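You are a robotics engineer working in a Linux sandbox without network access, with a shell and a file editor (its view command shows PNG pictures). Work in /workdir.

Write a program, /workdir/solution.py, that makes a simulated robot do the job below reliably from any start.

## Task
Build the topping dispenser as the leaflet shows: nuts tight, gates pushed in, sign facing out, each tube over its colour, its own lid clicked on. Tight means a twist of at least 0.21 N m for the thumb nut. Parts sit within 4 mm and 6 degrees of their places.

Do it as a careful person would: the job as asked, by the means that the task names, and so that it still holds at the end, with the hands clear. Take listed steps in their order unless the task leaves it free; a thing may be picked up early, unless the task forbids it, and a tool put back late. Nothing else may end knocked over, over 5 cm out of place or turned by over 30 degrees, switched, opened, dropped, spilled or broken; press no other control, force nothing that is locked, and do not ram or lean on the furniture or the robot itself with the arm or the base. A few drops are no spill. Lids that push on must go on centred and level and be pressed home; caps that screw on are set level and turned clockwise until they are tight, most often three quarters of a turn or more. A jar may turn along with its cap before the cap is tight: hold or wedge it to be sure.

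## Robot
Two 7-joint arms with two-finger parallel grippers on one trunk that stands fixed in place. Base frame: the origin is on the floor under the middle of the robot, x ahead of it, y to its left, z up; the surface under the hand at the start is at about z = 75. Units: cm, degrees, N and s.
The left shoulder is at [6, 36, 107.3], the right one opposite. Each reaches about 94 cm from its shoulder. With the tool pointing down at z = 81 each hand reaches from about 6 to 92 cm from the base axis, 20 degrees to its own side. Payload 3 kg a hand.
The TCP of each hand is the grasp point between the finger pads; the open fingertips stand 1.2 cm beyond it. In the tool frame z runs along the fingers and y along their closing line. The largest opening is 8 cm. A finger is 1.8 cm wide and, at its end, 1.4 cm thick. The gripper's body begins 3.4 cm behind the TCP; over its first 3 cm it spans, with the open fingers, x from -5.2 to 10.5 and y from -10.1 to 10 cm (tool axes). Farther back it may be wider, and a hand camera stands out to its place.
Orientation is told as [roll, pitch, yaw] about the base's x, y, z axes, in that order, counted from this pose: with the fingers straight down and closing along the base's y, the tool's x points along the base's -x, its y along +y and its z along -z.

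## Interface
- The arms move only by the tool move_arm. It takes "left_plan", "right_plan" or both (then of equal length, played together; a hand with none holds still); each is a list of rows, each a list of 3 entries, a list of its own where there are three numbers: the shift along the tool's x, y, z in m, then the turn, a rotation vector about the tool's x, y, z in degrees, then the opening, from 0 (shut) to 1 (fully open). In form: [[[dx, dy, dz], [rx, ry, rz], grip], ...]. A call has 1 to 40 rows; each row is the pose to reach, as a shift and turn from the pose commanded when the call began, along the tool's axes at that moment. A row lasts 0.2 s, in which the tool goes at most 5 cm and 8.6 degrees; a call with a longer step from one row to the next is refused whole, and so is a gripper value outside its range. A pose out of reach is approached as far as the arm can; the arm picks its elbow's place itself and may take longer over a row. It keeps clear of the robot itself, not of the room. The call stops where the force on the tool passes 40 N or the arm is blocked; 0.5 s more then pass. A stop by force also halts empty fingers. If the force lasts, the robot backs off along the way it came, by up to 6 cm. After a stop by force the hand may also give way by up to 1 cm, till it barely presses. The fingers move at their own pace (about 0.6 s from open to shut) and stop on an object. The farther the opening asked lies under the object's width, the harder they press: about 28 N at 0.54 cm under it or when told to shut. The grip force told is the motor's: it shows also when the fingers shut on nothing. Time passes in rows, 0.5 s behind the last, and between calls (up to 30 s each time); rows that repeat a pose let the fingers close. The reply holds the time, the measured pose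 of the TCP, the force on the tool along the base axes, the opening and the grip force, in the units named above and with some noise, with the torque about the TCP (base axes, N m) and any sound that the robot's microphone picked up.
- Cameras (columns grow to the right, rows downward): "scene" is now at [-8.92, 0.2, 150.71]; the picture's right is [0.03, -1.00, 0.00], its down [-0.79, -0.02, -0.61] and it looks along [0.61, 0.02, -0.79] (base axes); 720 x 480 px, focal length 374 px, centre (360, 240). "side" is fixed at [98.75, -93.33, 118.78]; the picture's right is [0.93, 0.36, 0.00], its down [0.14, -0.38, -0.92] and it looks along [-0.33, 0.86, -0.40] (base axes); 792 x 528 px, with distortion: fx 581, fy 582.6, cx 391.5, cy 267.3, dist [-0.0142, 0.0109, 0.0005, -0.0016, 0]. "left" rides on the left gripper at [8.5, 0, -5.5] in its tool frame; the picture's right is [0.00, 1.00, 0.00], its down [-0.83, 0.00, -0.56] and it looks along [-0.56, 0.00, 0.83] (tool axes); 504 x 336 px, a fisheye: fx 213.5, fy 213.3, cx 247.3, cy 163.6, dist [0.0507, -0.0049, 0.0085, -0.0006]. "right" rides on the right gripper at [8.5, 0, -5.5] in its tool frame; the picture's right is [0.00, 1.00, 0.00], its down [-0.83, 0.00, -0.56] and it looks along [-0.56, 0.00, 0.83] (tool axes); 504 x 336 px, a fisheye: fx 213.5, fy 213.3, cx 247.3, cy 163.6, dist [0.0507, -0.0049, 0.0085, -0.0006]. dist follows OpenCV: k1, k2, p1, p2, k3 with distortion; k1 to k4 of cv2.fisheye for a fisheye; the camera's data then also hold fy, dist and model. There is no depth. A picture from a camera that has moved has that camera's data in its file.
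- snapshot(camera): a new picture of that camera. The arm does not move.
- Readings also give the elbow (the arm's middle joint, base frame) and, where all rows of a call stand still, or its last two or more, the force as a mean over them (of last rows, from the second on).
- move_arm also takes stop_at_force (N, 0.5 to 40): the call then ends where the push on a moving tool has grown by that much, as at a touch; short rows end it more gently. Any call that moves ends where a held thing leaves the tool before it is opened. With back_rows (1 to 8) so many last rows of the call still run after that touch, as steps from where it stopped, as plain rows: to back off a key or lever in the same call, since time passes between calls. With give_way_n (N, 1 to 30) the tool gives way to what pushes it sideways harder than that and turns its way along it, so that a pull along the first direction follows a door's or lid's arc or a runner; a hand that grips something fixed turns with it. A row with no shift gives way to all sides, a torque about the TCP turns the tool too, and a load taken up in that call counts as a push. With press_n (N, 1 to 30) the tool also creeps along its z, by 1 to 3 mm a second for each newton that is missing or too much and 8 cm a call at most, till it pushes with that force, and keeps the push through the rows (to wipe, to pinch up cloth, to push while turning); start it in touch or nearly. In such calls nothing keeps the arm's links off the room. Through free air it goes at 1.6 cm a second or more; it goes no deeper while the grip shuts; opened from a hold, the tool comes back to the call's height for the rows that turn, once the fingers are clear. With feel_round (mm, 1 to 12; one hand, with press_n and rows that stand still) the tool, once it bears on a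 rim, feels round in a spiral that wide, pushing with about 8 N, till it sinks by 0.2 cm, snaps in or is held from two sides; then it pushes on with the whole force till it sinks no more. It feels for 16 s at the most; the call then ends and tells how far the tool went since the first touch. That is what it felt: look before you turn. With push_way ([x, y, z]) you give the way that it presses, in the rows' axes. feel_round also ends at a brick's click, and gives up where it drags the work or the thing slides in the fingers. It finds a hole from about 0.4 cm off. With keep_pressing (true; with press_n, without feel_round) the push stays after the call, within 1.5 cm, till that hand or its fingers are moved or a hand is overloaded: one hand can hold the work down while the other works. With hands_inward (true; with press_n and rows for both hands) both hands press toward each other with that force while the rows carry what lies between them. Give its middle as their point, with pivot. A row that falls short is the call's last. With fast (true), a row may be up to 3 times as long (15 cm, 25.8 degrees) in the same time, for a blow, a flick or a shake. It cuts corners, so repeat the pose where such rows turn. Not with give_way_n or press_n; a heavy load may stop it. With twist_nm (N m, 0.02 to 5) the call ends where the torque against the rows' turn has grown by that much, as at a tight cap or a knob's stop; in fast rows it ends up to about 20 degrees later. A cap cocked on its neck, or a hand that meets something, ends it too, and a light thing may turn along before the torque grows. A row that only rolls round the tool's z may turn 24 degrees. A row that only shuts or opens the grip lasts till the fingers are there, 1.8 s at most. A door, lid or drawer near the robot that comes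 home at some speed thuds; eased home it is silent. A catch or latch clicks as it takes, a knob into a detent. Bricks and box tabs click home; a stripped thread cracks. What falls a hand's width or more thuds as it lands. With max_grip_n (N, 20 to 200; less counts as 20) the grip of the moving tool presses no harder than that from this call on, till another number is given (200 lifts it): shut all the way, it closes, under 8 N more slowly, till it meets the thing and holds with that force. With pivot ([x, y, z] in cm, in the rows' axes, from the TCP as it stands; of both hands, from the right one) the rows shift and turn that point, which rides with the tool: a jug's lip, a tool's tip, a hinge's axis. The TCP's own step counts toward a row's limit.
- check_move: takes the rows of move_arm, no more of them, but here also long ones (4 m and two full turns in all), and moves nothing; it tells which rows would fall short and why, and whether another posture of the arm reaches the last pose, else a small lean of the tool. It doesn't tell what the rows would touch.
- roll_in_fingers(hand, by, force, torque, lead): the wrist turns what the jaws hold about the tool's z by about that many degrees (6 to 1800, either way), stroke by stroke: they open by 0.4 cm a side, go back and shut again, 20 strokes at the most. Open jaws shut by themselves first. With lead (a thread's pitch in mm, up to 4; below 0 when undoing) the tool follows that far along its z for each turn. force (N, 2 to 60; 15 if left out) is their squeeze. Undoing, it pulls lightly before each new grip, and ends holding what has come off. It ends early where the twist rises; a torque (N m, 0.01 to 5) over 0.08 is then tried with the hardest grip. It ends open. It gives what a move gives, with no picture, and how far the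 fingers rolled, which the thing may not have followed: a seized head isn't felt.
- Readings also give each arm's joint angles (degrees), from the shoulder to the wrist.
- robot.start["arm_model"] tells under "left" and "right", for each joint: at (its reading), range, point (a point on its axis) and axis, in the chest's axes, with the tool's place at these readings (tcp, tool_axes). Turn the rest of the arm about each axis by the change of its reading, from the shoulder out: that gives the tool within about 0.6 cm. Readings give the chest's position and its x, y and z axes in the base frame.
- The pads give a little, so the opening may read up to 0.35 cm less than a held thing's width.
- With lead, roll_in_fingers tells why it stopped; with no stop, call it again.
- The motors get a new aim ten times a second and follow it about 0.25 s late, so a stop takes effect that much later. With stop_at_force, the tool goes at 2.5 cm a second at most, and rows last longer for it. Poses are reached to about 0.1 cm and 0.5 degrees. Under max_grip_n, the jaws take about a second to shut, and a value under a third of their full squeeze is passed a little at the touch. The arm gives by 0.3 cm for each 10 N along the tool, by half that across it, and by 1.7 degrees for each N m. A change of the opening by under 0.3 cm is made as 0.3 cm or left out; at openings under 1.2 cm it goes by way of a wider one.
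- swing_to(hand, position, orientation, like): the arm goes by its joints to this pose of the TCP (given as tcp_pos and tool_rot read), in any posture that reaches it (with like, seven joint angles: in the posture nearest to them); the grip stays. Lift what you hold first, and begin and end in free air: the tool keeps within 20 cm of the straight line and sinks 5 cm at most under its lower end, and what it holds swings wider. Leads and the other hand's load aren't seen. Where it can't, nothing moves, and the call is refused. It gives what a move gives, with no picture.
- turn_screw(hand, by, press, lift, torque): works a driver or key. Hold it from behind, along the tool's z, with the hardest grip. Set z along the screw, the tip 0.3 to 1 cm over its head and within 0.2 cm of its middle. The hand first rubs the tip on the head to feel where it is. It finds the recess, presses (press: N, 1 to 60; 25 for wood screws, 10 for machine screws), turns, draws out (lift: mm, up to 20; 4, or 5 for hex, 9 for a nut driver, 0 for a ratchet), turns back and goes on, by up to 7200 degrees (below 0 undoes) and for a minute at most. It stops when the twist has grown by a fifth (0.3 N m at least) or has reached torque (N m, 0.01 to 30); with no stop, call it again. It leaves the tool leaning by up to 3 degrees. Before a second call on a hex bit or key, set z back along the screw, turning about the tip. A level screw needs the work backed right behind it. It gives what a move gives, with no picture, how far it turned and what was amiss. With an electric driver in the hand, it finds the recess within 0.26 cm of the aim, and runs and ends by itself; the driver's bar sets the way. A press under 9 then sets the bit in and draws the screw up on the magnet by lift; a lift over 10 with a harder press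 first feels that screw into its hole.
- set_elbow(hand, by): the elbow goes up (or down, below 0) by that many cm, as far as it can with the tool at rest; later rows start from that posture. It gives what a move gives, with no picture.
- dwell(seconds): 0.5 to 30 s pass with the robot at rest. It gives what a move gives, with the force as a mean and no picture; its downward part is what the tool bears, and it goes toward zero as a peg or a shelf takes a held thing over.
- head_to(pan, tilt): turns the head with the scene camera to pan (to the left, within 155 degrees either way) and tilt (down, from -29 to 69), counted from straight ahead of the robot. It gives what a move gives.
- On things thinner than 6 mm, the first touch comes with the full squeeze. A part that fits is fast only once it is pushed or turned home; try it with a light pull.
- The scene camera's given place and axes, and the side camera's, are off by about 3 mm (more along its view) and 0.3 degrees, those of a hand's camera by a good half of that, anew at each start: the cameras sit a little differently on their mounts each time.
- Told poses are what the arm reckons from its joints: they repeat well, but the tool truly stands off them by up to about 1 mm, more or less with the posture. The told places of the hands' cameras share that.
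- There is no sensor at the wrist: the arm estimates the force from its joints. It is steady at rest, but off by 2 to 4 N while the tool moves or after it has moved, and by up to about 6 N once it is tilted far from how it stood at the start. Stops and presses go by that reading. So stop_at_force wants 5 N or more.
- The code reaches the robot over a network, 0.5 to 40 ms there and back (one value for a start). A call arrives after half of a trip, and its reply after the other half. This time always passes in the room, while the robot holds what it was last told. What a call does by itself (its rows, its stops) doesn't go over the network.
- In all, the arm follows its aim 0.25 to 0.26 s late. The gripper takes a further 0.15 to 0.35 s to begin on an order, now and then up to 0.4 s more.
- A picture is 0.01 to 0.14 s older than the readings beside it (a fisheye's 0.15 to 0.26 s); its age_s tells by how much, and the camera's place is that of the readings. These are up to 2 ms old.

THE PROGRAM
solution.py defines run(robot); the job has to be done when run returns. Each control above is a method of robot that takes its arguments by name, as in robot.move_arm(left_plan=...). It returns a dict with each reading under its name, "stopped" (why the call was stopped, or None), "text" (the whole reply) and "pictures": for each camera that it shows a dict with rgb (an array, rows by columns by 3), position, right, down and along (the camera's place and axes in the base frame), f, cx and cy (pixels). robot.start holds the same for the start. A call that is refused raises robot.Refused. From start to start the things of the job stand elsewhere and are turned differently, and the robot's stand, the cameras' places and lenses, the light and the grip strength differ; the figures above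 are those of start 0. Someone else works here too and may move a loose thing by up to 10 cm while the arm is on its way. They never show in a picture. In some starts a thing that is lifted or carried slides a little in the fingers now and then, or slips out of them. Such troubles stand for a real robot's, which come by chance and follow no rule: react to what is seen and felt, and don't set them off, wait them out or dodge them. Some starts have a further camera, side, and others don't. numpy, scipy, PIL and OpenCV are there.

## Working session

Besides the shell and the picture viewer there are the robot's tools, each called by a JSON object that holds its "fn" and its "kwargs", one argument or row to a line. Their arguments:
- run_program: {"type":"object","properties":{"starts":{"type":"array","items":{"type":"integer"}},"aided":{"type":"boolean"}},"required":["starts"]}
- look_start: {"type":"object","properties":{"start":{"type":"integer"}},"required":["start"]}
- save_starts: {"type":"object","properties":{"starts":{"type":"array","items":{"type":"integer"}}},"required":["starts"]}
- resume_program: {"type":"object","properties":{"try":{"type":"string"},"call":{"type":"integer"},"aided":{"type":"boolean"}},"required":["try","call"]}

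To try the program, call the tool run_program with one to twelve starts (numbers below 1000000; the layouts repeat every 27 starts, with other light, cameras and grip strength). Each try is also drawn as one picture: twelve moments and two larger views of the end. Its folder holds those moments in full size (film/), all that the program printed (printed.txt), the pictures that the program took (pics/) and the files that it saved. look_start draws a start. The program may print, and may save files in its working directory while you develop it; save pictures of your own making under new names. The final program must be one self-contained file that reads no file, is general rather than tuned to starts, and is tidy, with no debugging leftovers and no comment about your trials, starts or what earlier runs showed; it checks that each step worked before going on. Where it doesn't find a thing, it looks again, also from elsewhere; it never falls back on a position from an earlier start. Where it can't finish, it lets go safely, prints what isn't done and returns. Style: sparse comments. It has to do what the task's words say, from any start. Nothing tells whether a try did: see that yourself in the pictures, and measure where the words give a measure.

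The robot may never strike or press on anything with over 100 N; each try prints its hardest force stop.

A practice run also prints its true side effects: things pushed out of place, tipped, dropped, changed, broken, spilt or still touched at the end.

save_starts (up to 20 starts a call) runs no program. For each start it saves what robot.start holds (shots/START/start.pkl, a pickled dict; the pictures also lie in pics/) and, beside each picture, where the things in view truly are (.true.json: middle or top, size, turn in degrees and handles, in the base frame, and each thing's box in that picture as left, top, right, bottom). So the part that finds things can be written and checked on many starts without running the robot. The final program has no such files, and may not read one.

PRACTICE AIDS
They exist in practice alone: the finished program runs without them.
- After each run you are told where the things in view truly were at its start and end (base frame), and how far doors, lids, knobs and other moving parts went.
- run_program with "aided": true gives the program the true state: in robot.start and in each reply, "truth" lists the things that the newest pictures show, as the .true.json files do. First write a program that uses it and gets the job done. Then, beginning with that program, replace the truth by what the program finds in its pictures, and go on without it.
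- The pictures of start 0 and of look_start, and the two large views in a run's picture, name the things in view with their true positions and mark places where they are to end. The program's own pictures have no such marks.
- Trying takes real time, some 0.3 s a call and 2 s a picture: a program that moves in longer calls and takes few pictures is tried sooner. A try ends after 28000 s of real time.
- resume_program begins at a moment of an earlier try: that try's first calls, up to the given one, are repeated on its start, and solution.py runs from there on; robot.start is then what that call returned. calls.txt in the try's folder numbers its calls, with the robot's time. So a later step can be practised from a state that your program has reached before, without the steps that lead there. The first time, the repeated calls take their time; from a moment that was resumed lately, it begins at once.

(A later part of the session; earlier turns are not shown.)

{"fn": "run_program", "kwargs": {
  "starts": [157,158,159,160,161,162,163,164,165,166,167,168]
}}

```text
start 157: the program ran to its end; ended at 366 s after 122 calls; force stops 0; side effects: none; picture: runs/048_start157/film.png
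truly, at the start (base frame, cm): dispenser stand middle [72.9, 3.7, 80.9], turned -171.0 degrees; crumb tray middle [88.7, -19.9, 75.8], turned -101.0 degrees; dispenser bridge middle [48.9, 3.9, 75.8], turned 90.0 degrees; topping sign middle [64.7, -15.7, 76.9], turned 114.0 degrees; topping cup middle [55.0, -36.6, 76.6], turned 26.0 degrees; valve body middle [75.4, 38.8, 77.7], turned 122.0 degrees; slide gate middle [59.0, 19.1, 76.3], turned 3.0 degrees; chocolate chip tube middle [73.2, 29.7, 79.6], turned -67.0 degrees; topping cup middle [35.5, -22.5, 76.6], turned -126.0 degrees; valve body middle [39.2, 44.4, 77.7], turned -92.0 degrees; slide gate middle [74.2, 20.1, 76.3], turned -35.0 degrees; sprinkle tube middle [50.0, 39.4, 80.3], turned 159.0 degrees; topping cup middle [53.4, -23.7, 76.6], turned 7.0 degrees; valve body middle [66.8, 41.7, 77.7], turned -180.0 degrees; slide gate middle [71.7, 59.0, 76.3], turned 40.0 degrees; pistachio tube middle [47.8, 60.2, 79.6], turned -127.0 degrees
truly, at the end (base frame, cm): dispenser stand middle [72.9, 3.7, 80.9], turned -171.0 degrees; crumb tray middle [88.7, -19.9, 75.8], turned -101.0 degrees; dispenser bridge middle [76.5, -21.8, 75.8], turned -90.0 degrees; topping sign middle [64.7, -15.8, 76.9], turned 114.0 degrees; topping cup middle [55.0, -36.6, 76.6], turned 26.0 degrees; valve body middle [75.4, 38.8, 77.7], turned 122.0 degrees; slide gate middle [59.0, 19.1, 76.3], turned 3.0 degrees; chocolate chip tube middle [73.2, 29.7, 79.6], turned -67.0 degrees; topping cup middle [35.5, -22.5, 76.6], turned -126.0 degrees; valve body middle [39.2, 44.4, 77.7], turned -92.0 degrees; slide gate middle [74.2, 20.1, 76.3], turned -35.0 degrees; sprinkle tube middle [50.1, 40.1, 80.3], turned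 159.0 degrees; topping cup middle [53.4, -23.7, 76.6], turned 7.0 degrees; valve body middle [66.8, 41.7, 77.7], turned -180.0 degrees; slide gate middle [71.7, 59.0, 76.3], turned 40.0 degrees; pistachio tube middle [47.8, 60.2, 79.6], turned -127.0 degrees

start 158: the program ran to its end; ended at 474 s after 194 calls; force stops 0; side effects: none; picture: runs/048_start158/film.png
truly, at the start (base frame, cm): dispenser stand middle [62.5, -24.2, 80.9], turned -89.0 degrees; crumb tray middle [47.9, 14.5, 75.8], turned 99.0 degrees; dispenser bridge middle [75.4, -21.9, 75.8], turned -84.0 degrees; topping sign middle [68.0, 6.9, 76.9], turned -97.0 degrees; topping cup middle [47.9, -14.6, 76.6], turned -81.0 degrees; valve body middle [59.8, -46.6, 77.7], turned -38.0 degrees; slide gate middle [41.3, -39.0, 76.3], turned 91.0 degrees; chocolate chip tube middle [80.5, -67.8, 79.6], turned 41.0 degrees; topping cup middle [86.9, 2.1, 76.6], turned -171.0 degrees; valve body middle [68.1, -54.2, 78.3], turned -90.0 degrees; slide gate middle [58.0, -72.1, 76.3], turned -173.0 degrees; sprinkle tube middle [86.2, -54.1, 79.6], turned 38.0 degrees; topping cup middle [71.9, 27.7, 76.6], turned -2.0 degrees; valve body middle [69.6, -69.9, 77.7], turned -51.0 degrees; slide gate middle [55.8, -61.3, 76.3], turned 125.0 degrees; pistachio tube middle [51.2, -70.9, 79.6], turned 165.0 degrees
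truly, at the end (base frame, cm): dispenser stand middle [62.5, -24.2, 80.9], turned -89.0 degrees; crumb tray middle [47.9, 14.5, 75.8], turned 99.0 degrees; dispenser bridge middle [37.0, -5.2, 75.8], turned -90.0 degrees; topping sign middle [68.0, 7.1, 76.9], turned -96.0 degrees; topping cup middle [47.9, -14.6, 76.6], turned -81.0 degrees; valve body middle [59.8, -46.6, 77.7], turned -38.0 degrees; slide gate middle [41.3, -39.0, 76.3], turned 91.0 degrees; chocolate chip tube middle [80.5, -67.8, 79.6], turned 41.0 degrees; topping cup middle [86.9, 2.1, 76.6], turned -171.0 degrees; valve body middle [68.1, -54.2, 78.3], turned -90.0 degrees; slide gate middle [58.0, -72.1, 76.3], turned -173.0 degrees; sprinkle tube middle [86.2, -54.1, 79.6], turned 38.0 degrees; topping cup middle [71.9, 27.7, 76.6], turned -2.0 degrees; valve body middle [69.6, -69.9, 77.7], turned -51.0 degrees; slide gate middle [55.8, -61.3, 76.3], turned 125.0 degrees; pistachio tube middle [51.2, -70.9, 79.6], turned 165.0 degrees

start 159: the program ran to its end; ended at 435 s after 152 calls; force stops 0; side effects: none; picture: runs/048_start159/film.png
truly, at the start (base frame, cm): dispenser stand middle [73.5, 8.6, 80.9], turned 143.0 degrees; crumb tray middle [76.6, -17.4, 75.8], turned 144.0 degrees; dispenser bridge middle [49.2, 3.5, 75.8], turned 93.0 degrees; topping sign middle [56.5, -22.9, 76.9], turned 105.0 degrees; topping cup middle [58.5, -39.1, 76.6], turned 101.0 degrees; valve body middle [65.5, 53.1, 77.7], turned -86.0 degrees; slide gate middle [73.4, 37.4, 76.3], turned 92.0 degrees; chocolate chip tube middle [43.2, 50.6, 79.6], turned -177.0 degrees; topping cup middle [39.5, -11.9, 76.6], turned -73.0 degrees; valve body middle [62.1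, 61.0, 77.7], turned -148.0 degrees; slide gate middle [74.8, 44.5, 76.3], turned 127.0 degrees; sprinkle tube middle [50.0, 31.2, 80.3], turned 90.0 degrees; topping cup middle [47.8, -19.8, 76.6], turned -51.0 degrees; valve body middle [84.2, 56.3, 77.7], turned 71.0 degrees; slide gate middle [68.1, 30.1, 76.3], turned -69.0 degrees; pistachio tube middle [39.2, 41.8, 79.6], turned 136.0 degrees
truly, at the end (base frame, cm): dispenser stand middle [73.5, 8.6, 80.9], turned 143.0 degrees; crumb tray middle [76.6, -17.4, 75.8], turned 144.0 degrees; dispenser bridge middle [72.0, -31.2, 75.8], turned -60.0 degrees; topping sign middle [56.0, -21.0, 76.9], turned 104.0 degrees; topping cup middle [58.5, -39.1, 76.6], turned 101.0 degrees; valve body middle [65.5, 53.1, 77.7], turned -86.0 degrees; slide gate middle [73.4, 37.4, 76.3], turned 92.0 degrees; chocolate chip tube middle [43.2, 50.6, 79.6], turned -177.0 degrees; topping cup middle [39.5, -11.9, 76.6], turned -73.0 degrees; valve body middle [62.1, 61.0, 77.7], turned -148.0 degrees; slide gate middle [74.8, 44.5, 76.3], turned 127.0 degrees; sprinkle tube middle [50.0, 31.2, 80.3], turned 90.0 degrees; topping cup middle [47.8, -19.8, 76.6], turned -51.0 degrees; valve body middle [84.2, 56.3, 77.7], turned 71.0 degrees; slide gate middle [68.1, 30.1, 76.3], turned -69.0 degrees; pistachio tube middle [39.2, 41.8, 79.6], turned 136.0 degrees

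start 160: the program ran to its end; ended at 363 s after 126 calls; force stops 0; side effects: none; picture: runs/048_start160/film.png
truly, at the start (base frame, cm): dispenser stand middle [82.1, -6.2, 80.9], turned -32.0 degrees; crumb tray middle [77.4, -26.9, 75.8], turned 0.0 degrees; dispenser bridge middle [49.7, -10.4, 75.8], turned 89.0 degrees; topping sign middle [58.9, -29.6, 76.9], turned 93.0 degrees; topping cup middle [60.4, -4.1, 76.6], turned -86.0 degrees; valve body middle [87.1, 14.6, 77.7], turned -45.0 degrees; slide gate middle [59.1, 52.0, 76.3], turned 149.0 degrees; chocolate chip tube middle [74.2, 38.3, 79.6], turned -103.0 degrees; topping cup middle [49.6, -35.4, 76.6], turned -18.0 degrees; valve body middle [40.4, 43.5, 77.7], turned 102.0 degrees; slide gate middle [31.4, 26.2, 76.3], turned -124.0 degrees; sprinkle tube middle [50.2, 22.6, 80.3], turned 88.0 degrees; topping cup middle [74.1, -36.6, 76.6], turned -26.0 degrees; valve body middle [60.6, 11.5, 77.7], turned -178.0 degrees; slide gate middle [83.2, 28.1, 76.3], turned 177.0 degrees; pistachio tube middle [50.5, 30.8, 80.3], turned 88.0 degrees
truly, at the end (base frame, cm): dispenser stand middle [82.1, -6.2, 80.9], turned -32.0 degrees; crumb tray middle [77.4, -26.9, 75.8], turned 0.0 degrees; dispenser bridge middle [51.4, -10.4, 75.8], turned 90.0 degrees; topping sign middle [58.9, -29.6, 76.9], turned 93.0 degrees; topping cup middle [60.4, -4.1, 76.6], turned -86.0 degrees; valve body middle [87.1, 14.6, 77.7], turned -45.0 degrees; slide gate middle [59.1, 52.0, 76.3], turned 149.0 degrees; chocolate chip tube middle [74.2, 38.3, 79.6], turned -103.0 degrees; topping cup middle [49.6, -35.4, 76.6], turned -18.0 degrees; valve body middle [40.4, 43.5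, 77.7], turned 102.0 degrees; slide gate middle [31.4, 26.2, 76.3], turned -124.0 degrees; sprinkle tube middle [50.2, 22.6, 80.3], turned 88.0 degrees; topping cup middle [74.1, -36.6, 76.6], turned -26.0 degrees; valve body middle [60.6, 11.5, 77.7], turned -178.0 degrees; slide gate middle [83.2, 28.1, 76.3], turned 177.0 degrees; pistachio tube middle [50.5, 30.8, 80.3], turned 88.0 degrees

start 161: the program ran to its end; ended at 138 s after 61 calls; force stops 0; side effects: none; picture: runs/048_start161/film.png
truly, at the start (base frame, cm): dispenser stand middle [63.6, -2.7, 80.9], turned 88.0 degrees; crumb tray middle [81.9, -43.3, 75.8], turned -74.0 degrees; dispenser bridge middle [84.3, -8.3, 75.8], turned 99.0 degrees; topping sign middle [65.8, -32.5, 76.9], turned 122.0 degrees; topping cup middle [50.1, -35.8, 76.6], turned 85.0 degrees; valve body middle [57.8, 22.5, 78.3], turned 85.0 degrees; slide gate middle [76.0, 39.1, 76.3], turned 59.0 degrees; chocolate chip tube middle [50.1, 13.1, 79.6], turned 36.0 degrees; topping cup middle [49.2, 4.5, 76.6], turned 81.0 degrees; valve body middle [76.2, 23.8, 77.7], turned 84.0 degrees; slide gate middle [59.5, 49.2, 76.3], turned -159.0 degrees; sprinkle tube middle [31.4, 35.9, 79.6], turned -119.0 degrees; topping cup middle [50.0, -8.3, 76.6], turned 136.0 degrees; valve body middle [86.8, 38.2, 77.7], turned 97.0 degrees; slide gate middle [69.0, 29.9, 76.3], turned -30.0 degrees; pistachio tube middle [41.3, 32.7, 79.6], turned 46.0 degrees
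truly, at the end (base frame, cm): dispenser stand middle [63.6, -2.7, 80.9], turned 88.0 degrees; crumb tray middle [81.9, -43.3, 75.8], turned -74.0 degrees; dispenser bridge middle [61.0, -49.4, 75.8], turned 155.0 degrees; topping sign middle [65.8, -32.5, 76.9], turned 122.0 degrees; topping cup middle [50.1, -35.8, 76.6], turned 85.0 degrees; valve body middle [57.8, 22.5, 78.3], turned 85.0 degrees; slide gate middle [76.0, 39.1, 76.3], turned 59.0 degrees; chocolate chip tube middle [50.1, 13.1, 79.6], turned 36.0 degrees; topping cup middle [49.2, 4.5, 76.6], turned 81.0 degrees; valve body middle [76.2, 23.8, 77.7], turned 84.0 degrees; slide gate middle [59.5, 49.2, 76.3], turned -159.0 degrees; sprinkle tube middle [31.4, 35.9, 79.6], turned -119.0 degrees; topping cup middle [50.0, -8.3, 76.6], turned 136.0 degrees; valve body middle [86.8, 38.2, 77.7], turned 97.0 degrees; slide gate middle [69.0, 29.9, 76.3], turned -30.0 degrees; pistachio tube middle [41.3, 32.7, 79.6], turned 46.0 degrees
on.py", line 2550, in turn_over
    self.take(thing, plan)
    ~~~~~~~~~^^^^^^^^^^^^^
  File "solution.py", line 2461, in take
    raise Trouble(f"there is no way to take the {thing.kind.name}")
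<run_path>.Trouble: there is no way to take the bridge

start 162: the program ran to its end; ended at 345 s after 120 calls; force stops 0; side effects: none; picture: runs/048_start162/film.png
truly, at the start (base frame, cm): dispenser stand middle [70.8, -0.1, 80.9], turned -179.0 degrees; crumb tray middle [82.9, -37.0, 75.8], turned -98.0 degrees; dispenser bridge middle [50.0, -1.6, 75.8], turned 90.0 degrees; topping sign middle [59.5, -32.0, 76.9], turned 109.0 degrees; topping cup middle [27.1, -27.8, 76.6], turned -10.0 degrees; valve body middle [66.1, 27.7, 77.3], turned 3.0 degrees; slide gate middle [71.6, 31.1, 76.3], turned 95.0 degrees; chocolate chip tube middle [49.9, 46.7, 79.6], turned 102.0 degrees; topping cup middle [53.8, -49.3, 76.6], turned 108.0 degrees; valve body middle [77.1, 47.5, 77.7], turned -47.0 degrees; slide gate middle [78.1, 13.4, 76.3], turned -102.0 degrees; sprinkle tube middle [66.5, 16.2, 79.6], turned -163.0 degrees; topping cup middle [83.2, -15.0, 76.6], turned -126.0 degrees; valve body middle [86.4, 25.7, 77.7], turned 61.0 degrees; slide gate middle [80.7, 34.5, 76.3], turned -59.0 degrees; pistachio tube middle [40.8, 36.6, 79.6], turned -9.0 degrees
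truly, at the end (base frame, cm): dispenser stand middle [70.8, -0.1, 80.9], turned -179.0 degrees; crumb tray middle [82.9, -37.0, 75.8], turned -98.0 degrees; dispenser bridge middle [72.9, -25.6, 75.8], turned -90.0 degrees; topping sign middle [59.5, -32.0, 76.9], turned 109.0 degrees; topping cup middle [27.1, -27.8, 76.6], turned -10.0 degrees; valve body middle [66.1, 27.7, 77.3], turned 3.0 degrees; slide gate middle [71.6, 31.1, 76.3], turned 95.0 degrees; chocolate chip tube middle [49.9, 46.7, 79.6], turned 102.0 degrees; topping cup middle [53.8, -49.3, 76.6], turned 108.0 degrees; valve body middle [77.1, 47.5, 77.7], turned -47.0 degrees; slide gate middle [78.1, 13.4, 76.3], turned -102.0 degrees; sprinkle tube middle [66.5, 16.2, 79.6], turned -163.0 degrees; topping cup middle [83.2, -15.0, 76.6], turned -126.0 degrees; valve body middle [86.4, 25.7, 77.7], turned 61.0 degrees; slide gate middle [80.7, 34.5, 76.3], turned -59.0 degrees; pistachio tube middle [40.8, 36.6, 79.6], turned -9.0 degrees

start 163: the program ran to its end; ended at 113 s after 45 calls; force stops 0; side effects: none; picture: runs/048_start163/film.png
truly, at the start (base frame, cm): dispenser stand middle [81.1, 12.5, 80.9], turned 29.0 degrees; crumb tray middle [74.1, -22.8, 75.8], turned 87.0 degrees; dispenser bridge middle [58.1, 10.2, 75.8], turned 86.0 degrees; topping sign middle [62.5, -18.6, 76.9], turned 70.0 degrees; topping cup middle [63.2, -39.6, 76.6], turned -9.0 degrees; valve body middle [76.0, 56.1, 77.7], turned 18.0 degrees; slide gate middle [72.5, 37.4, 76.3], turned 91.0 degrees; chocolate chip tube middle [64.0, 62.2, 79.6], turned 114.0 degrees; topping cup middle [87.1, -9.5, 76.6], turned -156.0 degrees; valve body middle [50.1, 57.3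, 77.7], turned -54.0 degrees; slide gate middle [83.9, 48.0, 76.3], turned 142.0 degrees; sprinkle tube middle [55.0, 31.2, 80.3], turned 90.0 degrees; topping cup middle [90.7, -18.9, 76.6], turned -106.0 degrees; valve body middle [94.5, 33.4, 77.7], turned -155.0 degrees; slide gate middle [81.0, 36.4, 76.3], turned -86.0 degrees; pistachio tube middle [55.0, 39.4, 80.3], turned 90.0 degrees
truly, at the end (base frame, cm): dispenser stand middle [81.1, 12.5, 80.9], turned 29.0 degrees; crumb tray middle [74.1, -22.8, 75.8], turned 87.0 degrees; dispenser bridge middle [58.1, 10.2, 75.8], turned 86.0 degrees; topping sign middle [62.5, -18.6, 76.9], turned 70.0 degrees; topping cup middle [63.2, -39.6, 76.6], turned -9.0 degrees; valve body middle [76.0, 56.1, 77.7], turned 18.0 degrees; slide gate middle [72.5, 37.4, 76.3], turned 91.0 degrees; chocolate chip tube middle [64.0, 62.2, 79.6], turned 114.0 degrees; topping cup middle [87.1, -9.5, 76.6], turned -156.0 degrees; valve body middle [50.1, 57.3, 77.7], turned -54.0 degrees; slide gate middle [83.9, 48.0, 76.3], turned 142.0 degrees; sprinkle tube middle [55.0, 31.2, 80.3], turned 90.0 degrees; topping cup middle [90.7, -18.9, 76.6], turned -106.0 degrees; valve body middle [94.5, 33.4, 77.7], turned -155.0 degrees; slide gate middle [81.0, 36.4, 76.3], turned -86.0 degrees; pistachio tube middle [55.0, 39.4, 80.3], turned 90.0 degrees
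on.py", line 2550, in turn_over
    self.take(thing, plan)
    ~~~~~~~~~^^^^^^^^^^^^^
  File "solution.py", line 2461, in take
    raise Trouble(f"there is no way to take the {thing.kind.name}")
<run_path>.Trouble: there is no way to take the bridge

start 164: the program ran to its end; ended at 488 s after 165 calls; force stops 0; side effects: none; picture: runs/048_start164/film.png
truly, at the start (base frame, cm): dispenser stand middle [69.0, -0.2, 80.9], turned 87.0 degrees; crumb tray middle [91.9, -23.5, 75.8], turned 122.0 degrees; dispenser bridge middle [57.5, 3.0, 75.8], turned 90.0 degrees; topping sign middle [74.3, -29.6, 76.9], turned 62.0 degrees; topping cup middle [58.5, -41.4, 76.6], turned -127.0 degrees; valve body middle [75.5, 23.3, 77.4], turned -170.0 degrees; slide gate middle [80.5, 26.9, 76.3], turned -102.0 degrees; chocolate chip tube middle [43.2, 51.5, 79.6], turned -75.0 degrees; topping cup middle [81.9, 6.3, 76.6], turned -176.0 degrees; valve body middle [46.3, 43.5, 77.7], turned 92.0 degrees; slide gate middle [86.4, 50.5, 76.3], turned -169.0 degrees; sprinkle tube middle [89.7, 35.0, 79.6], turned -22.0 degrees; topping cup middle [43.3, -32.5, 76.6], turned 101.0 degrees; valve body middle [74.6, 35.5, 77.7], turned -105.0 degrees; slide gate middle [84.1, 20.2, 76.3], turned -64.0 degrees; pistachio tube middle [55.9, 54.1, 79.6], turned 82.0 degrees
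truly, at the end (base frame, cm): dispenser stand middle [69.0, -0.2, 80.9], turned 87.0 degrees; crumb tray middle [91.9, -23.5, 75.8], turned 122.0 degrees; dispenser bridge middle [53.3, -17.7, 75.8], turned -90.0 degrees; topping sign middle [74.6, -29.7, 76.9], turned 62.0 degrees; topping cup middle [58.5, -41.4, 76.6], turned -127.0 degrees; valve body middle [75.5, 23.3, 77.4], turned -170.0 degrees; slide gate middle [80.5, 26.9, 76.3], turned -102.0 degrees; chocolate chip tube middle [43.2, 51.5, 79.6], turned -75.0 degrees; topping cup middle [81.9, 6.3, 76.6], turned -176.0 degrees; valve body middle [46.3, 43.5, 77.7], turned 92.0 degrees; slide gate middle [86.4, 50.5, 76.3], turned -169.0 degrees; sprinkle tube middle [89.7, 35.0, 79.6], turned -22.0 degrees; topping cup middle [43.3, -32.5, 76.6], turned 101.0 degrees; valve body middle [74.6, 35.5, 77.7], turned -105.0 degrees; slide gate middle [84.1, 20.2, 76.3], turned -64.0 degrees; pistachio tube middle [55.9, 54.1, 79.6], turned 82.0 degrees

start 165: the program ran to its end; ended at 114 s after 46 calls; force stops 0; side effects: none; picture: runs/048_start165/film.png
truly, at the start (base frame, cm): dispenser stand middle [75.0, 7.7, 80.9], turned 48.0 degrees; crumb tray middle [74.5, -24.9, 75.8], turned -96.0 degrees; dispenser bridge middle [50.1, 8.4, 75.8], turned 83.0 degrees; topping sign middle [61.9, -24.5, 76.9], turned 108.0 degrees; topping cup middle [49.5, -38.6, 76.6], turned 88.0 degrees; valve body middle [58.0, 31.2, 78.3], turned 90.0 degrees; slide gate middle [69.5, 36.8, 76.3], turned 116.0 degrees; chocolate chip tube middle [46.1, 54.4, 79.6], turned -83.0 degrees; topping cup middle [33.9, -19.1, 76.6], turned 21.0 degrees; valve body middle [39.2, 39.1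, 77.7], turned 153.0 degrees; slide gate middle [39.5, 46.6, 76.3], turned -66.0 degrees; sprinkle tube middle [58.2, 58.4, 79.6], turned 71.0 degrees; topping cup middle [43.4, -22.4, 76.6], turned -149.0 degrees; valve body middle [83.0, 40.6, 77.7], turned -113.0 degrees; slide gate middle [72.3, 56.2, 76.3], turned -27.0 degrees; pistachio tube middle [68.2, 46.9, 79.6], turned -106.0 degrees
truly, at the end (base frame, cm): dispenser stand middle [75.0, 7.7, 80.9], turned 48.0 degrees; crumb tray middle [74.5, -24.9, 75.8], turned -96.0 degrees; dispenser bridge middle [50.1, 8.4, 75.8], turned 83.0 degrees; topping sign middle [61.9, -24.5, 76.9], turned 108.0 degrees; topping cup middle [49.5, -38.6, 76.6], turned 88.0 degrees; valve body middle [58.0, 31.2, 78.3], turned 90.0 degrees; slide gate middle [69.5, 36.8, 76.3], turned 116.0 degrees; chocolate chip tube middle [46.1, 54.4, 79.6], turned -83.0 degrees; topping cup middle [33.9, -19.1, 76.6], turned 21.0 degrees; valve body middle [39.2, 39.1, 77.7], turned 153.0 degrees; slide gate middle [39.5, 46.6, 76.3], turned -66.0 degrees; sprinkle tube middle [58.2, 58.4, 79.6], turned 71.0 degrees; topping cup middle [43.4, -22.4, 76.6], turned -149.0 degrees; valve body middle [83.0, 40.6, 77.7], turned -113.0 degrees; slide gate middle [72.3, 56.2, 76.3], turned -27.0 degrees; pistachio tube middle [68.2, 46.9, 79.6], turned -106.0 degrees
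on.py", line 2550, in turn_over
    self.take(thing, plan)
    ~~~~~~~~~^^^^^^^^^^^^^
  File "solution.py", line 2461, in take
    raise Trouble(f"there is no way to take the {thing.kind.name}")
<run_path>.Trouble: there is no way to take the bridge

start 166: the program ran to its end; ended at 350 s after 116 calls; force stops 0; side effects: none; picture: runs/048_start166/film.png
truly, at the start (base frame, cm): dispenser stand middle [67.5, -17.6, 80.9], turned -97.0 degrees; crumb tray middle [53.1, 24.1, 75.8], turned 11.0 degrees; dispenser bridge middle [80.7, -17.8, 75.8], turned -92.0 degrees; topping sign middle [68.5, 9.9, 76.9], turned -94.0 degrees; topping cup middle [70.3, 26.9, 76.6], turned -10.0 degrees; valve body middle [70.3, -39.3, 78.3], turned -92.0 degrees; slide gate middle [46.3, -20.0, 76.3], turned 97.0 degrees; chocolate chip tube middle [63.4, -66.2, 79.6], turned 19.0 degrees; topping cup middle [42.8, 0.6, 76.6], turned -96.0 degrees; valve body middle [74.7, -70.0, 77.7], turned 34.0 degrees; slide gate middle [39.5, -24.4, 76.3], turned -6.0 degrees; sprinkle tube middle [78.3, -39.5, 80.3], turned -92.0 degrees; topping cup middle [76.4, 19.0, 76.6], turned 176.0 degrees; valve body middle [39.9, -40.7, 77.7], turned 21.0 degrees; slide gate middle [44.2, -32.6, 76.3], turned 4.0 degrees; pistachio tube middle [90.6, -57.5, 79.6], turned -17.0 degrees
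truly, at the end (base frame, cm): dispenser stand middle [67.5, -17.6, 80.9], turned -97.0 degrees; crumb tray middle [53.1, 24.1, 75.8], turned 11.0 degrees; dispenser bridge middle [56.9, 2.7, 75.8], turned -90.0 degrees; topping sign middle [68.6, 9.8, 76.9], turned -94.0 degrees; topping cup middle [70.3, 26.9, 76.6], turned -10.0 degrees; valve body middle [70.3, -39.3, 78.3], turned -92.0 degrees; slide gate middle [46.3, -20.0, 76.3], turned 97.0 degrees; chocolate chip tube middle [63.4, -66.2, 79.6], turned 19.0 degrees; topping cup middle [42.8, 0.6, 76.6], turned -96.0 degrees; valve body middle [74.7, -70.0, 77.7], turned 34.0 degrees; slide gate middle [39.5, -24.4, 76.3], turned -6.0 degrees; sprinkle tube middle [78.3, -39.5, 80.3], turned -92.0 degrees; topping cup middle [76.4, 19.0, 76.6], turned 176.0 degrees; valve body middle [39.9, -40.7, 77.7], turned 21.0 degrees; slide gate middle [44.2, -32.6, 76.3], turned 4.0 degrees; pistachio tube middle [90.6, -57.5, 79.6], turned -17.0 degrees

start 167: the program ran to its end; ended at 362 s after 121 calls; force stops 0; side effects: none; picture: runs/048_start167/film.png
truly, at the start (base frame, cm): dispenser stand middle [84.1, -10.3, 80.9], turned -9.0 degrees; crumb tray middle [77.3, -33.6, 75.8], turned -61.0 degrees; dispenser bridge middle [49.3, 3.8, 75.8], turned 87.0 degrees; topping sign middle [61.6, -29.2, 76.9], turned 110.0 degrees; topping cup middle [34.2, -35.7, 76.6], turned 26.0 degrees; valve body middle [70.9, 9.4, 77.7], turned -178.0 degrees; slide gate middle [63.1, 15.9, 76.3], turned -81.0 degrees; chocolate chip tube middle [72.6, 29.6, 79.6], turned 26.0 degrees; topping cup middle [55.8, -43.9, 76.6], turned 150.0 degrees; valve body middle [71.2, 41.8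, 77.7], turned 8.0 degrees; slide gate middle [80.7, 32.4, 76.3], turned -6.0 degrees; sprinkle tube middle [50.0, 26.2, 80.3], turned 90.0 degrees; topping cup middle [61.9, 6.7, 76.6], turned -176.0 degrees; valve body middle [40.8, 34.5, 77.7], turned -163.0 degrees; slide gate middle [46.3, 51.6, 76.3], turned 82.0 degrees; pistachio tube middle [62.3, 55.0, 77.5], turned 167.0 degrees
truly, at the end (base frame, cm): dispenser stand middle [84.1, -10.3, 80.9], turned -9.0 degrees; crumb tray middle [77.3, -33.6, 75.8], turned -61.0 degrees; dispenser bridge middle [54.4, -3.0, 75.8], turned 120.0 degrees; topping sign middle [61.6, -29.2, 76.9], turned 111.0 degrees; topping cup middle [34.2, -35.7, 76.6], turned 26.0 degrees; valve body middle [70.9, 9.4, 77.7], turned -178.0 degrees; slide gate middle [63.1, 15.9, 76.3], turned -81.0 degrees; chocolate chip tube middle [72.6, 29.6, 79.6], turned 26.0 degrees; topping cup middle [55.8, -43.9, 76.6], turned 150.0 degrees; valve body middle [71.2, 41.8, 77.7], turned 8.0 degrees; slide gate middle [80.7, 32.4, 76.3], turned -6.0 degrees; sprinkle tube middle [50.0, 26.2, 80.3], turned 90.0 degrees; topping cup middle [61.9, 6.7, 76.6], turned -176.0 degrees; valve body middle [40.8, 34.5, 77.7], turned -163.0 degrees; slide gate middle [46.3, 51.6, 76.3], turned 82.0 degrees; pistachio tube middle [62.3, 55.0, 77.5], turned 167.0 degrees

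start 168: the program ran to its end; ended at 117 s after 49 calls; force stops 0; side effects: none; picture: runs/048_start168/film.png
truly, at the start (base frame, cm): dispenser stand middle [67.0, 7.9, 80.9], turned 92.0 degrees; crumb tray middle [70.8, -25.0, 75.8], turned 90.0 degrees; dispenser bridge middle [49.9, 1.9, 75.8], turned 80.0 degrees; topping sign middle [62.4, -25.7, 76.9], turned 95.0 degrees; topping cup middle [39.6, -21.6, 76.6], turned 85.0 degrees; valve body middle [68.3, 35.3, 77.7], turned -171.0 degrees; slide gate middle [39.9, 42.2, 76.3], turned 134.0 degrees; chocolate chip tube middle [57.3, 54.4, 79.6], turned 79.0 degrees; topping cup middle [54.5, -26.3, 76.6], turned 148.0 degrees; valve body middle [67.8, 48.8, 77.7], turned -82.0 degrees; slide gate middle [76.7, 43.1, 76.3], turned 97.0 degrees; sprinkle tube middle [48.9, 29.8, 80.3], turned 88.0 degrees; topping cup middle [79.8, -7.6, 76.6], turned -154.0 degrees; valve body middle [46.4, 55.1, 77.7], turned 67.0 degrees; slide gate middle [82.2, 50.8, 76.3], turned -99.0 degrees; pistachio tube middle [73.4, 56.8, 79.6], turned -131.0 degrees
truly, at the end (base frame, cm): dispenser stand middle [67.0, 7.9, 80.9], turned 92.0 degrees; crumb tray middle [70.8, -25.0, 75.8], turned 90.0 degrees; dispenser bridge middle [51.0, -6.7, 75.8], turned 80.0 degrees; topping sign middle [62.4, -25.7, 76.9], turned 95.0 degrees; topping cup middle [39.6, -21.6, 76.6], turned 85.0 degrees; valve body middle [68.3, 35.3, 77.7], turned -171.0 degrees; slide gate middle [39.9, 42.2, 76.3], turned 134.0 degrees; chocolate chip tube middle [57.3, 54.4, 79.6], turned 79.0 degrees; topping cup middle [54.5, -26.3, 76.6], turned 148.0 degrees; valve body middle [67.8, 48.8, 77.7],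 turned -82.0 degrees; slide gate middle [76.7, 43.1, 76.3], turned 97.0 degrees; sprinkle tube middle [48.9, 29.8, 80.3], turned 88.0 degrees; topping cup middle [79.8, -7.6, 76.6], turned -154.0 degrees; valve body middle [46.4, 55.1, 77.7], turned 67.0 degrees; slide gate middle [82.2, 50.8, 76.3], turned -99.0 degrees; pistachio tube middle [73.4, 56.8, 79.6], turned -131.0 degrees
on.py", line 2550, in turn_over
    self.take(thing, plan)
    ~~~~~~~~~^^^^^^^^^^^^^
  File "solution.py", line 2461, in take
    raise Trouble(f"there is no way to take the {thing.kind.name}")
<run_path>.Trouble: there is no way to take the bridge
```

```bash
cd /workdir && for s in 157 158 159 160 161 162 163 164 165 166 167 168; do echo "== $s"; grep -E "OVER|FOUND|TROUBLE|Trouble" runs/048_start$s/log.txt | cut -c1-200; done; sed -n 1,300p src/70_handle.py
```

```text
== 157
[72 708s] OVER (76.47 -21.77 75.00|90.0 t0.0)
[79 742s] FOUND (76.51 -21.77 75.00|89.8 t0.0)
[79 742s] OVER (76.51 -21.77 75.00|89.8 t0.0)
[85 794s] FOUND (76.52 -21.78 75.00|89.8 t0.0)
== 158
[84 285s] OVER (37.12 -5.23 75.00|90.0 t0.0)
[91 399s] FOUND (37.07 -5.16 76.60|90.2 t180.0)
[120 480s] OVER (37.12 -5.23 75.00|90.0 t0.0)
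[127 537s] FOUND (37.08 -5.24 75.00|90.5 t0.0)
[141 574s] TROUBLE the sign holder has slipped
== 159
[69 507s] OVER (72.01 -31.11 75.00|120.0 t0.0)
[76 596s] FOUND (72.05 -31.18 75.00|120.0 t0.0)
[76 596s] OVER (72.05 -31.18 75.00|120.0 t0.0)
[82 651s] FOUND (72.06 -31.18 75.00|120.0 t0.0)
[114 707s] TROUBLE the sign holder has slipped
== 160
[70 493s] OVER (51.39 -10.54 75.00|90.0 t0.0)
[77 605s] FOUND (51.45 -10.44 75.00|89.7 t0.0)
[77 605s] OVER (51.45 -10.44 75.00|89.7 t0.0)
[85 678s] FOUND (51.43 -10.42 75.00|89.8 t0.0)
== 161
    raise Trouble(f"there is no way to take the {thing.kind.name}")
<run_path>.Trouble: there is no way to take the bridge
== 162
[66 497s] OVER (72.78 -25.80 75.00|90.0 t0.0)
[74 566s] FOUND (72.86 -25.72 75.00|90.1 t0.0)
[74 566s] OVER (72.86 -25.72 75.00|90.1 t0.0)
[80 654s] FOUND (72.87 -25.71 75.00|90.0 t0.0)
== 163
    raise Trouble(f"there is no way to take the {thing.kind.name}")
<run_path>.Trouble: there is no way to take the bridge
== 164
[64 317s] OVER (53.28 -20.64 75.00|90.0 t0.0)
[71 445s] FOUND (53.31 -20.63 76.60|89.9 t180.0)
[114 698s] OVER (53.28 -17.64 75.00|-90.0 t0.0)
[121 740s] FOUND (53.32 -17.65 75.00|90.3 t0.0)
== 165
    raise Trouble(f"there is no way to take the {thing.kind.name}")
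<run_path>.Trouble: there is no way to take the bridge
== 166
[66 436s] OVER (57.02 2.66 75.00|90.0 t0.0)
[74 525s] FOUND (56.91 2.78 75.00|90.1 t0.0)
[74 525s] OVER (56.91 2.78 75.00|90.1 t0.0)
[80 648s] FOUND (56.92 2.76 75.00|89.9 t0.0)
== 167
[67 484s] OVER (54.39 -2.99 75.00|120.0 t0.0)
[76 601s] FOUND (54.42 -2.92 75.00|120.2 t0.0)
[76 601s] OVER (54.42 -2.92 75.00|120.2 t0.0)
[83 672s] FOUND (54.43 -2.94 75.00|120.2 t0.0)
== 168
    raise Trouble(f"there is no way to take the {thing.kind.name}")
<run_path>.Trouble: there is no way to take the bridge


# ---------------------------------------------------------------- handling parts

SURVEY = [(x, pitch, ys) for x, pitch in ((70, 0), (60, 15), (41, 20)) for ys in ((38, -12), (12, -38))]
NUT_TORQUE, NUT_LEAD = 0.3, 1.25
SCREWING = [(270, squeeze) for squeeze in (20,) * 9 + (30, 40, 50, 60, 60)]
UNSCREWING = [(-270, 60)] * 2
BRACE_FORCES = (29, 26, 23, 20)
SLOT_TRIES = ((0, 0, 0.4), (0, 0.12, 0.4), (0, -0.1, 0.4), (0.15, 0, 0.45), (-0.15, 0, 0.45), (0, 0, 0.8))  # x, z, lag
IN_HAND = (0.1, 0.03, 0, 0, 0, 0)
SUNK = (0, 0.03, 0.3, 0, 4, 0)
SLID = (0.3, 0.03, 0.3, 1, 4, 0.5)
HOLDS = ((0, IN_HAND, 6, 0), (0, SUNK, 24, 0.1), (0, SLID, 24, 0.17), (1.2, SLID, 24, 0.22), (2.4, SLID, 24, 0.22))
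IN_PLACE = (0.12, 0.12, 0, 0, 0, 1)
FIXED = (0.001, 0.001, 0, 0, 0, 0)
CLAMPED = (0.08, 0, 0.4, 0, 2, 0)
IN_SLOT = (0.2, 0.2, 0, 0, 0, 1)


class Worker:
    """Looks at parts, takes them, puts them down and fits them."""

    def __init__(self, robot):
        self.rig, self.blanks = Rig(robot), []
        self.bench = self.planner = None

    def tour(self, height=107):
        """Takes pictures of the whole table with both hands, from above everything."""
        rig, views = self.rig, {hand: [] for hand in self.rig.hands}
        for hand in rig.hands:
            if self.bench:
                rig.park(hand)
            hand.opening = FULLY_OPEN
        rig.play({hand: between(hand.pose, raised(hand.pose, 108 - hand.pose[2, 3]), 3, 7) for hand in rig.hands})
        for x, pitch, ys in SURVEY:
            goals = {hand: pointing_down((x, y, height), 0, pitch) for hand, y in zip(rig.hands, ys)}
            rig.play({hand: between(hand.pose, goal, 3.5, 7) + [goal] for hand, goal in goals.items()})
            for hand in rig.hands:
                views[hand].append(rig.look(hand))
        return views

    def refit(self, thing, views, sigma=ON_TABLE, least=POSSIBLE, own_axes=False):
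        """Refines a thing's pose and tells whether it was seen where it is expected."""
        kind, parts = thing.kind, [thing]
        if kind is HOLDER:
            kind, parts = self.bench.whole(thing), [thing, *self.bench.riders(thing)]
        look = partial(examine, kind, views=views, others=self.bench.others(*parts), sigma=sigma, own_axes=own_axes)
        guesses = [swivelled(thing.pose, thing.centre, yaw) for yaw in ((0, 30, 60) if kind.twins and sigma is ON_TABLE else (0,))]
        seen = max(*[look(guess, reach=15, starts=100) for guess in guesses], look(thing.pose, reach=4), key=score_of)
        if sigma is ON_TABLE and apart(thing.pose, seen.pose)[0] > 0.5:
            seen = max(seen, look(seen.pose, reach=15, starts=100), key=score_of)
        log("  refit", thing.kind.name, P(seen.pose), difference(thing.pose, seen.pose), seen.score)  #DEV
        if seen.score < least:
            return False
        self.bench.relocate(thing, seen.pose)
        thing.score = seen.score
        return True

    def look_round(self, hand, point, closely=False):
        """Views of a point from some sides."""
        views, heights = [], (10, 14, 20, 33) if closely else (20, 33)
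        self.rig.make_ready(hand)
        for yaw in (0, -70, 70):
            out = unit((point - hand.shoulder) * (1, 1, 0))
            heading = np.degrees(np.arctan2(out[1], out[0])) + yaw
            for back, pitch, height in itertools.product((0, 6, -8, 12, -16, 20), (0, 20), heights):
                pose = pointing_down((*(point - back * out)[:2], TABLE_Z + height), heading, pitch)
                own = hand.balls(pose, FULLY_OPEN)
                if (hand.slack(pose) > 1 and self.rig.rooms(own, [self.bench.wall, *self.bench.things]).min() > 2
                        and self.rig.route(hand.alone, hand.pose, pose)):
                    self.rig.travel(hand, pose, FULLY_OPEN)
                    views.append(self.rig.look(hand))
                    break
        if not views and apart(hand.pose, hand.rest)[0] > 5:
            self.rig.park(hand)
            return self.look_round(hand, point)
        return views or [self.rig.look(hand)]

    def nearer_hand(self, point):
        return self.rig.hands[int(point[1] < 0)]

    def find_again(self, thing, astray=()):
        """Looks at a thing's last place, then at likely places round it and all over the table, till it is clearly seen.

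        Neighbours that it may have knocked astray are looked for too.
        """
        bench, views, visited, unseen = self.bench, [], [], []
        kind, known = bench.whole(thing), bench.others(thing, *bench.riders(thing), *self.rig.lost, *astray)

        def inspect(guess, closely=False):
            if closely or all(np.linalg.norm(guess.centre - place) > 10 for place in visited):
                visited.append(guess.centre)
                fresh = self.look_round(self.nearer_hand(guess.centre), guess.centre, closely)
                for other in [] if astray else self.unseen_round(guess, fresh, known):
                    known.remove(other)
                    unseen.append(other)
                views.extend(view.without(known) for view in fresh)
            found = bench.best_near(guess, views, known)  #DEV
            log("  searched", kind.name, guess.centre, [(P(each.pose), round(float(each.score), 2)) for each in (guess, found)]); return found  #DEV
            return bench.best_near(guess, views, known)

        def credit(found):
            return found.score * 0.85 ** sum(np.linalg.norm(found.centre - place) < 2.5 for place in self.blanks)

        def likelihood(found):
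            return credit(found) + 0.1 * (np.linalg.norm(found.centre - visited[0]) < 1.5)

        seen = [inspect(Thing(kind, thing.pose))]
        for reach, enough in ((28, CLEAR), (150, SURE)):
            if max(map(credit, seen)) < enough:
                if reach > 28:
                    views.extend(view.without(known) for own in self.tour(110).values() for view in own)
                guesses = bench.guesses(kind, views, known, thing.centre, reach)
                for guess in [each for k, each in enumerate(guesses) if not any(map(each.is_near, guesses[:k]))][:5]:
                    if max(map(credit, seen)) < min(CLEAR, 1.8 * guess.score):
                        seen.append(inspect(guess))
        seen.sort(key=likelihood, reverse=True)
        if seen[0].score < 0.6 and thing.kind in SMALL:
            seen = [inspect(each, True) for k, each in enumerate(seen[:3])
                    if likelihood(each) >= 0.8 * likelihood(seen[0]) and not any(map(each.is_near, seen[:k]))]
        elif thing.kind in LARGE and cdist([seen[0].centre], visited).min() > 10:
            seen.append(inspect(seen[0]))
        best = max(seen, key=likelihood)
        if best.score < (SURE if astray else np.interp(np.linalg.norm(best.centre - visited[0]), (0.5, 2.5), (FAINT, SEEN))):
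            raise Trouble(f"the {kind.name} can't be found")
        bench.relocate(thing, best.pose)
        thing.score = best.score
        self.round_up([other for other in unseen if not best.covers(other)])

    def round_up(self, astray):
        for k, thing in enumerate(astray):
            try:
                self.find_again(thing, astray[k:])
            except Trouble:
                self.blanks.append(thing.centre)

    def neighbours(self, thing, reach):
        return [other for other in self.bench.loose if other is not thing and np.linalg.norm(other.centre - thing.centre) < reach]

    def unseen_round(self, thing, views, known):
        return [other for other in self.neighbours(thing, 12 + thing.kind.shape.radius)
                if other in known and not self.refit(other, views, least=SEEN)]

    def has_gone(self, thing, view):
        """Refines a thing's pose. Tells whether its place is in sight and newly found empty."""
        return (not self.refit(thing, [view], least=SURE)
                and all(np.linalg.norm(thing.centre - place) > 0.1 for place in self.blanks)
                and view.sees(thing.surface(60), self.bench.blockers(thing)).mean() > 0.5
                and examine(self.bench.whole(thing), thing.pose, [view], self.bench.others(thing)).score < POSSIBLE)

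    def measure_stand(self, *hands):
        stand = self.bench.the(STAND)
        views = [view for hand in hands for view in self.look_round(hand, stand.centre)]
        if not self.refit(stand, views, least=SURE):
            self.find_again(stand)
        for bridge in self.bench.every(BRIDGE):
            if bridge.parent:
                self.refit(bridge, views, IN_PLACE)
        return views

    def outmatched(self, thing, view):
        """Whether a picture shows a thing more clearly at another place near by."""
        kind, known = self.bench.whole(thing), self.bench.others(thing, *self.bench.riders(thing))
        return any(guess.score > thing.score + 0.08 and np.linalg.norm(guess.centre - Thing(kind, thing.pose).centre) > 0.7
                   for guess in self.bench.guesses(kind, [view], known, thing.centre, kind.shape.radius + 11))

    def confirm(self, thing, hand):
        """Looks at a thing from where the hand is. Tells whether it is still about where it was."""
        before, score, view = thing.pose, thing.score, self.rig.look(hand)
        gone = [other for other in self.neighbours(thing, 13) if self.has_gone(other, view)]
        seen = self.refit(thing, [view], least=min(0.6 * score, SEEN))
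        seen = seen and sum(map(thing.is_near, self.bench.every(thing.kind))) == 1
        distance, angle = apart(before, thing.pose)
        if not seen or ((thing.score < 0.8 * score or distance > 0.5) and self.outmatched(thing, view)):
            self.find_again(thing)
            if apart(before, thing.pose)[0] < 0.3:
                thing.score = FAINT  # it is there, but hard to see from that side
            return False
        self.round_up(gone)
        return not gone and distance < 0.8 and (angle < 6 or not thing.kind.period)

    def missed(self, hand, thing, how):
        hand.failures.append(hand.pose)
        self.blanks.append(thing.centre)
        self.rig.lost.append(thing)
        raise Trouble(f"{how} the {thing.kind.name}")

    def reach_down(self, hand, thing, goal, step, force):
        if self.rig.move(hand, goal, step, stop_at_force=force) and apart(hand.pose, goal)[0] > 0.25:
            self.missed(hand, thing, "the fingers met something over")

    def take(self, thing, plan):
        """Takes a thing by the grasp that plan() gives, following it if it has been moved."""
        rig = self.rig
        for _ in range(8):
            grasp = plan()
            if grasp is None and thing.kind in (*SMALL, BRIDGE) and self.work_loose(thing):
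                continue
            if grasp is None:
                self.blanks.append(thing.centre)
                rig.lost.append(thing)
                raise Trouble(f"there is no way to take the {thing.kind.name}")
            hand, tool = grasp.hand, thing.pose @ grasp.take
            log(" take", thing.kind.name, P(thing.pose), hand.name, grasp.grip, "lean %.0f" % lean_of(tool), grasp.cost)  #DEV
            tips = over_table(hand.balls(tool, grasp.grip.width)) + TABLE_Z
            hover = thing.surface()[:, 2].max() + 2.2 - tips
            rig.make_ready(hand)
            above, end = raised(tool, max(hover + 5, TABLE_Z + 12 - tips)), grasp.goal @ inverse(grasp.hold)
            if not (rig.stops(hand, hand.pose, above) and rig.stops(hand, above, raised(end, 6), thing, grasp.hold)):
                log("  no way", bool(rig.stops(hand, hand.pose, above)))  #DEV
                hand.failures.append(tool)
                continue
            rig.travel(hand, above, FULLY_OPEN)
            if self.confirm(thing, hand):
                self.reach_down(hand, thing, raised(thing.pose @ grasp.take, hover), 0.5, 14)
                if self.confirm(thing, hand):
                    break
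        else:
            self.missed(hand, thing, "the camera can't make out")
        if thing.kind is HOLDER and self.planner.holder_home is None:
            self.planner.holder_home = thing.pose
        tool = thing.pose @ grasp.take
        rig.set_jaws(hand, grasp.grip.width + grasp.grip.play)
        self.reach_down(hand, thing, raised(tool, hover - 1.5), 0.5, 14)
        self.reach_down(hand, thing, tool, 0.35, 6)
        rig.settle_at(hand, tool)
        rig.set_jaws(hand, 0, GENTLE if thing.kind in SMALL else FIRM)
        log("  gripped", hand.gap, hand.reading("grasp_force"), hand.reading("contact_force"), difference(tool, hand.pose))  #DEV
        width = grasp.grip.width
        if not (0.3 if grasp.grip.rough else max(width - 0.5, 0.2 * width)) < hand.gap < width + 0.3:
            rig.set_jaws(hand, max(hand.gap + 0.6, grasp.grip.width + grasp.grip.play))
            self.missed(hand, thing, "the fingers didn't shut well on")
        miss = difference(np.eye(4), inverse(hand.pose) @ tool) * (1, 0, 1, 0, 1, 0)
        hand.load, hand.hold = thing, nudged(np.eye(4), miss) @ grasp.hold
        hand.grip = replace(grasp.grip, width=min(width, hand.gap + 0.3))
        rig.move(hand, raised(tool, thing.kind.lift), 0.6)
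        return grasp

    def check_hold(self, hand, view):
        """Measures how the load lies in the fingers."""
        options = []
        for sag, sigma, reach, doubt in HOLDS:
            guess = shift(*-sag * hand.pose[2, :3]) @ hand.hold
            hold, score = fit(hand.load.kind.shape, guess, [view.in_tool_frame()], sigma, (), reach,
                              inverse(guess)[:3, 3], 12 * reach)
            options.append((score - (doubt or min(apart(hand.hold, hold)[0] ** 2 * 4, 0.12)), hold))
        hold = max(options, key=lambda option: option[0])[1]
        log("  hold", difference(hand.hold, options[0][1])[:2], options[0][0], *([] if hold is options[0][1] else [x for s, h in options[1:] for x in ("SLID", difference(hand.hold, h), s)]), "gap", hand.gap)  #DEV
        hand.hold = hold
        self.bench.relocate(hand.load, hand.pose @ hold)

    def release(self, hand):
        hand.load = None
        self.rig.set_jaws(hand, hand.gap + 0.2 + min(hand.grip.play, 1))
        self.rig.move(hand, raised(hand.pose, 4), 0.8)

    def put_down(self, hand, goal):
        rig, thing = self.rig, hand.load
        rig.travel(hand, raised(goal @ inverse(hand.hold), 1.5 * thing.kind.lift))
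        self.check_hold(hand, rig.look(hand))
        tool = goal @ inverse(hand.hold)
        if not rig.move(hand, raised(tool, 0.4), 0.4, stop_at_force=6):
            rig.move(hand, raised(tool, -0.1), 0.15, stop_at_force=6)
        if hand.pose[2, 3] > tool[2, 3] + 0.8:
            raise Trouble(f"something is in the way under the {thing.kind.name}")
        self.release(hand)
        self.bench.relocate(thing, thing.kind.settled(goal))

    def set_aside(self, hand):
        if hand.load:
            self.put_down(hand, self.planner.parking(hand))

    def lower_load(self, hand):
        """Lets the load down on whatever is under it."""
        if hand.load:
            self.rig.move(hand, raised(hand.pose, TABLE_Z - hand.load.surface()[:, 2].min()), 0.3, stop_at_force=6)
            self.release(hand)

    def relay(self, thing, plan):
        grasp = self.take(thing, plan)
        self.put_down(grasp.hand, grasp.goal)

    def turn_over(self, thing):
        """Turns a long part over by passing it from hand to hand."""
        rig, grasps = self.rig, []

        def plan():
            grasps[:] = self.planner.handover(thing)
            return grasps[0]

        self.take(thing, plan)
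        giver, taker = [grasp.hand for grasp in grasps]
        rig.travel(giver, grasps[0].goal @ inverse(giver.hold))
        self.check_hold(giver, rig.look(giver))
        tool = thing.pose @ grasps[1].take
        rig.travel(taker, tool @ shift(z=-7), FULLY_OPEN)
        if not rig.move(taker, tool, 0.5, stop_at_force=10):
            rig.set_jaws(taker, 0)
        if abs(taker.gap - giver.gap) < 0.4:
```

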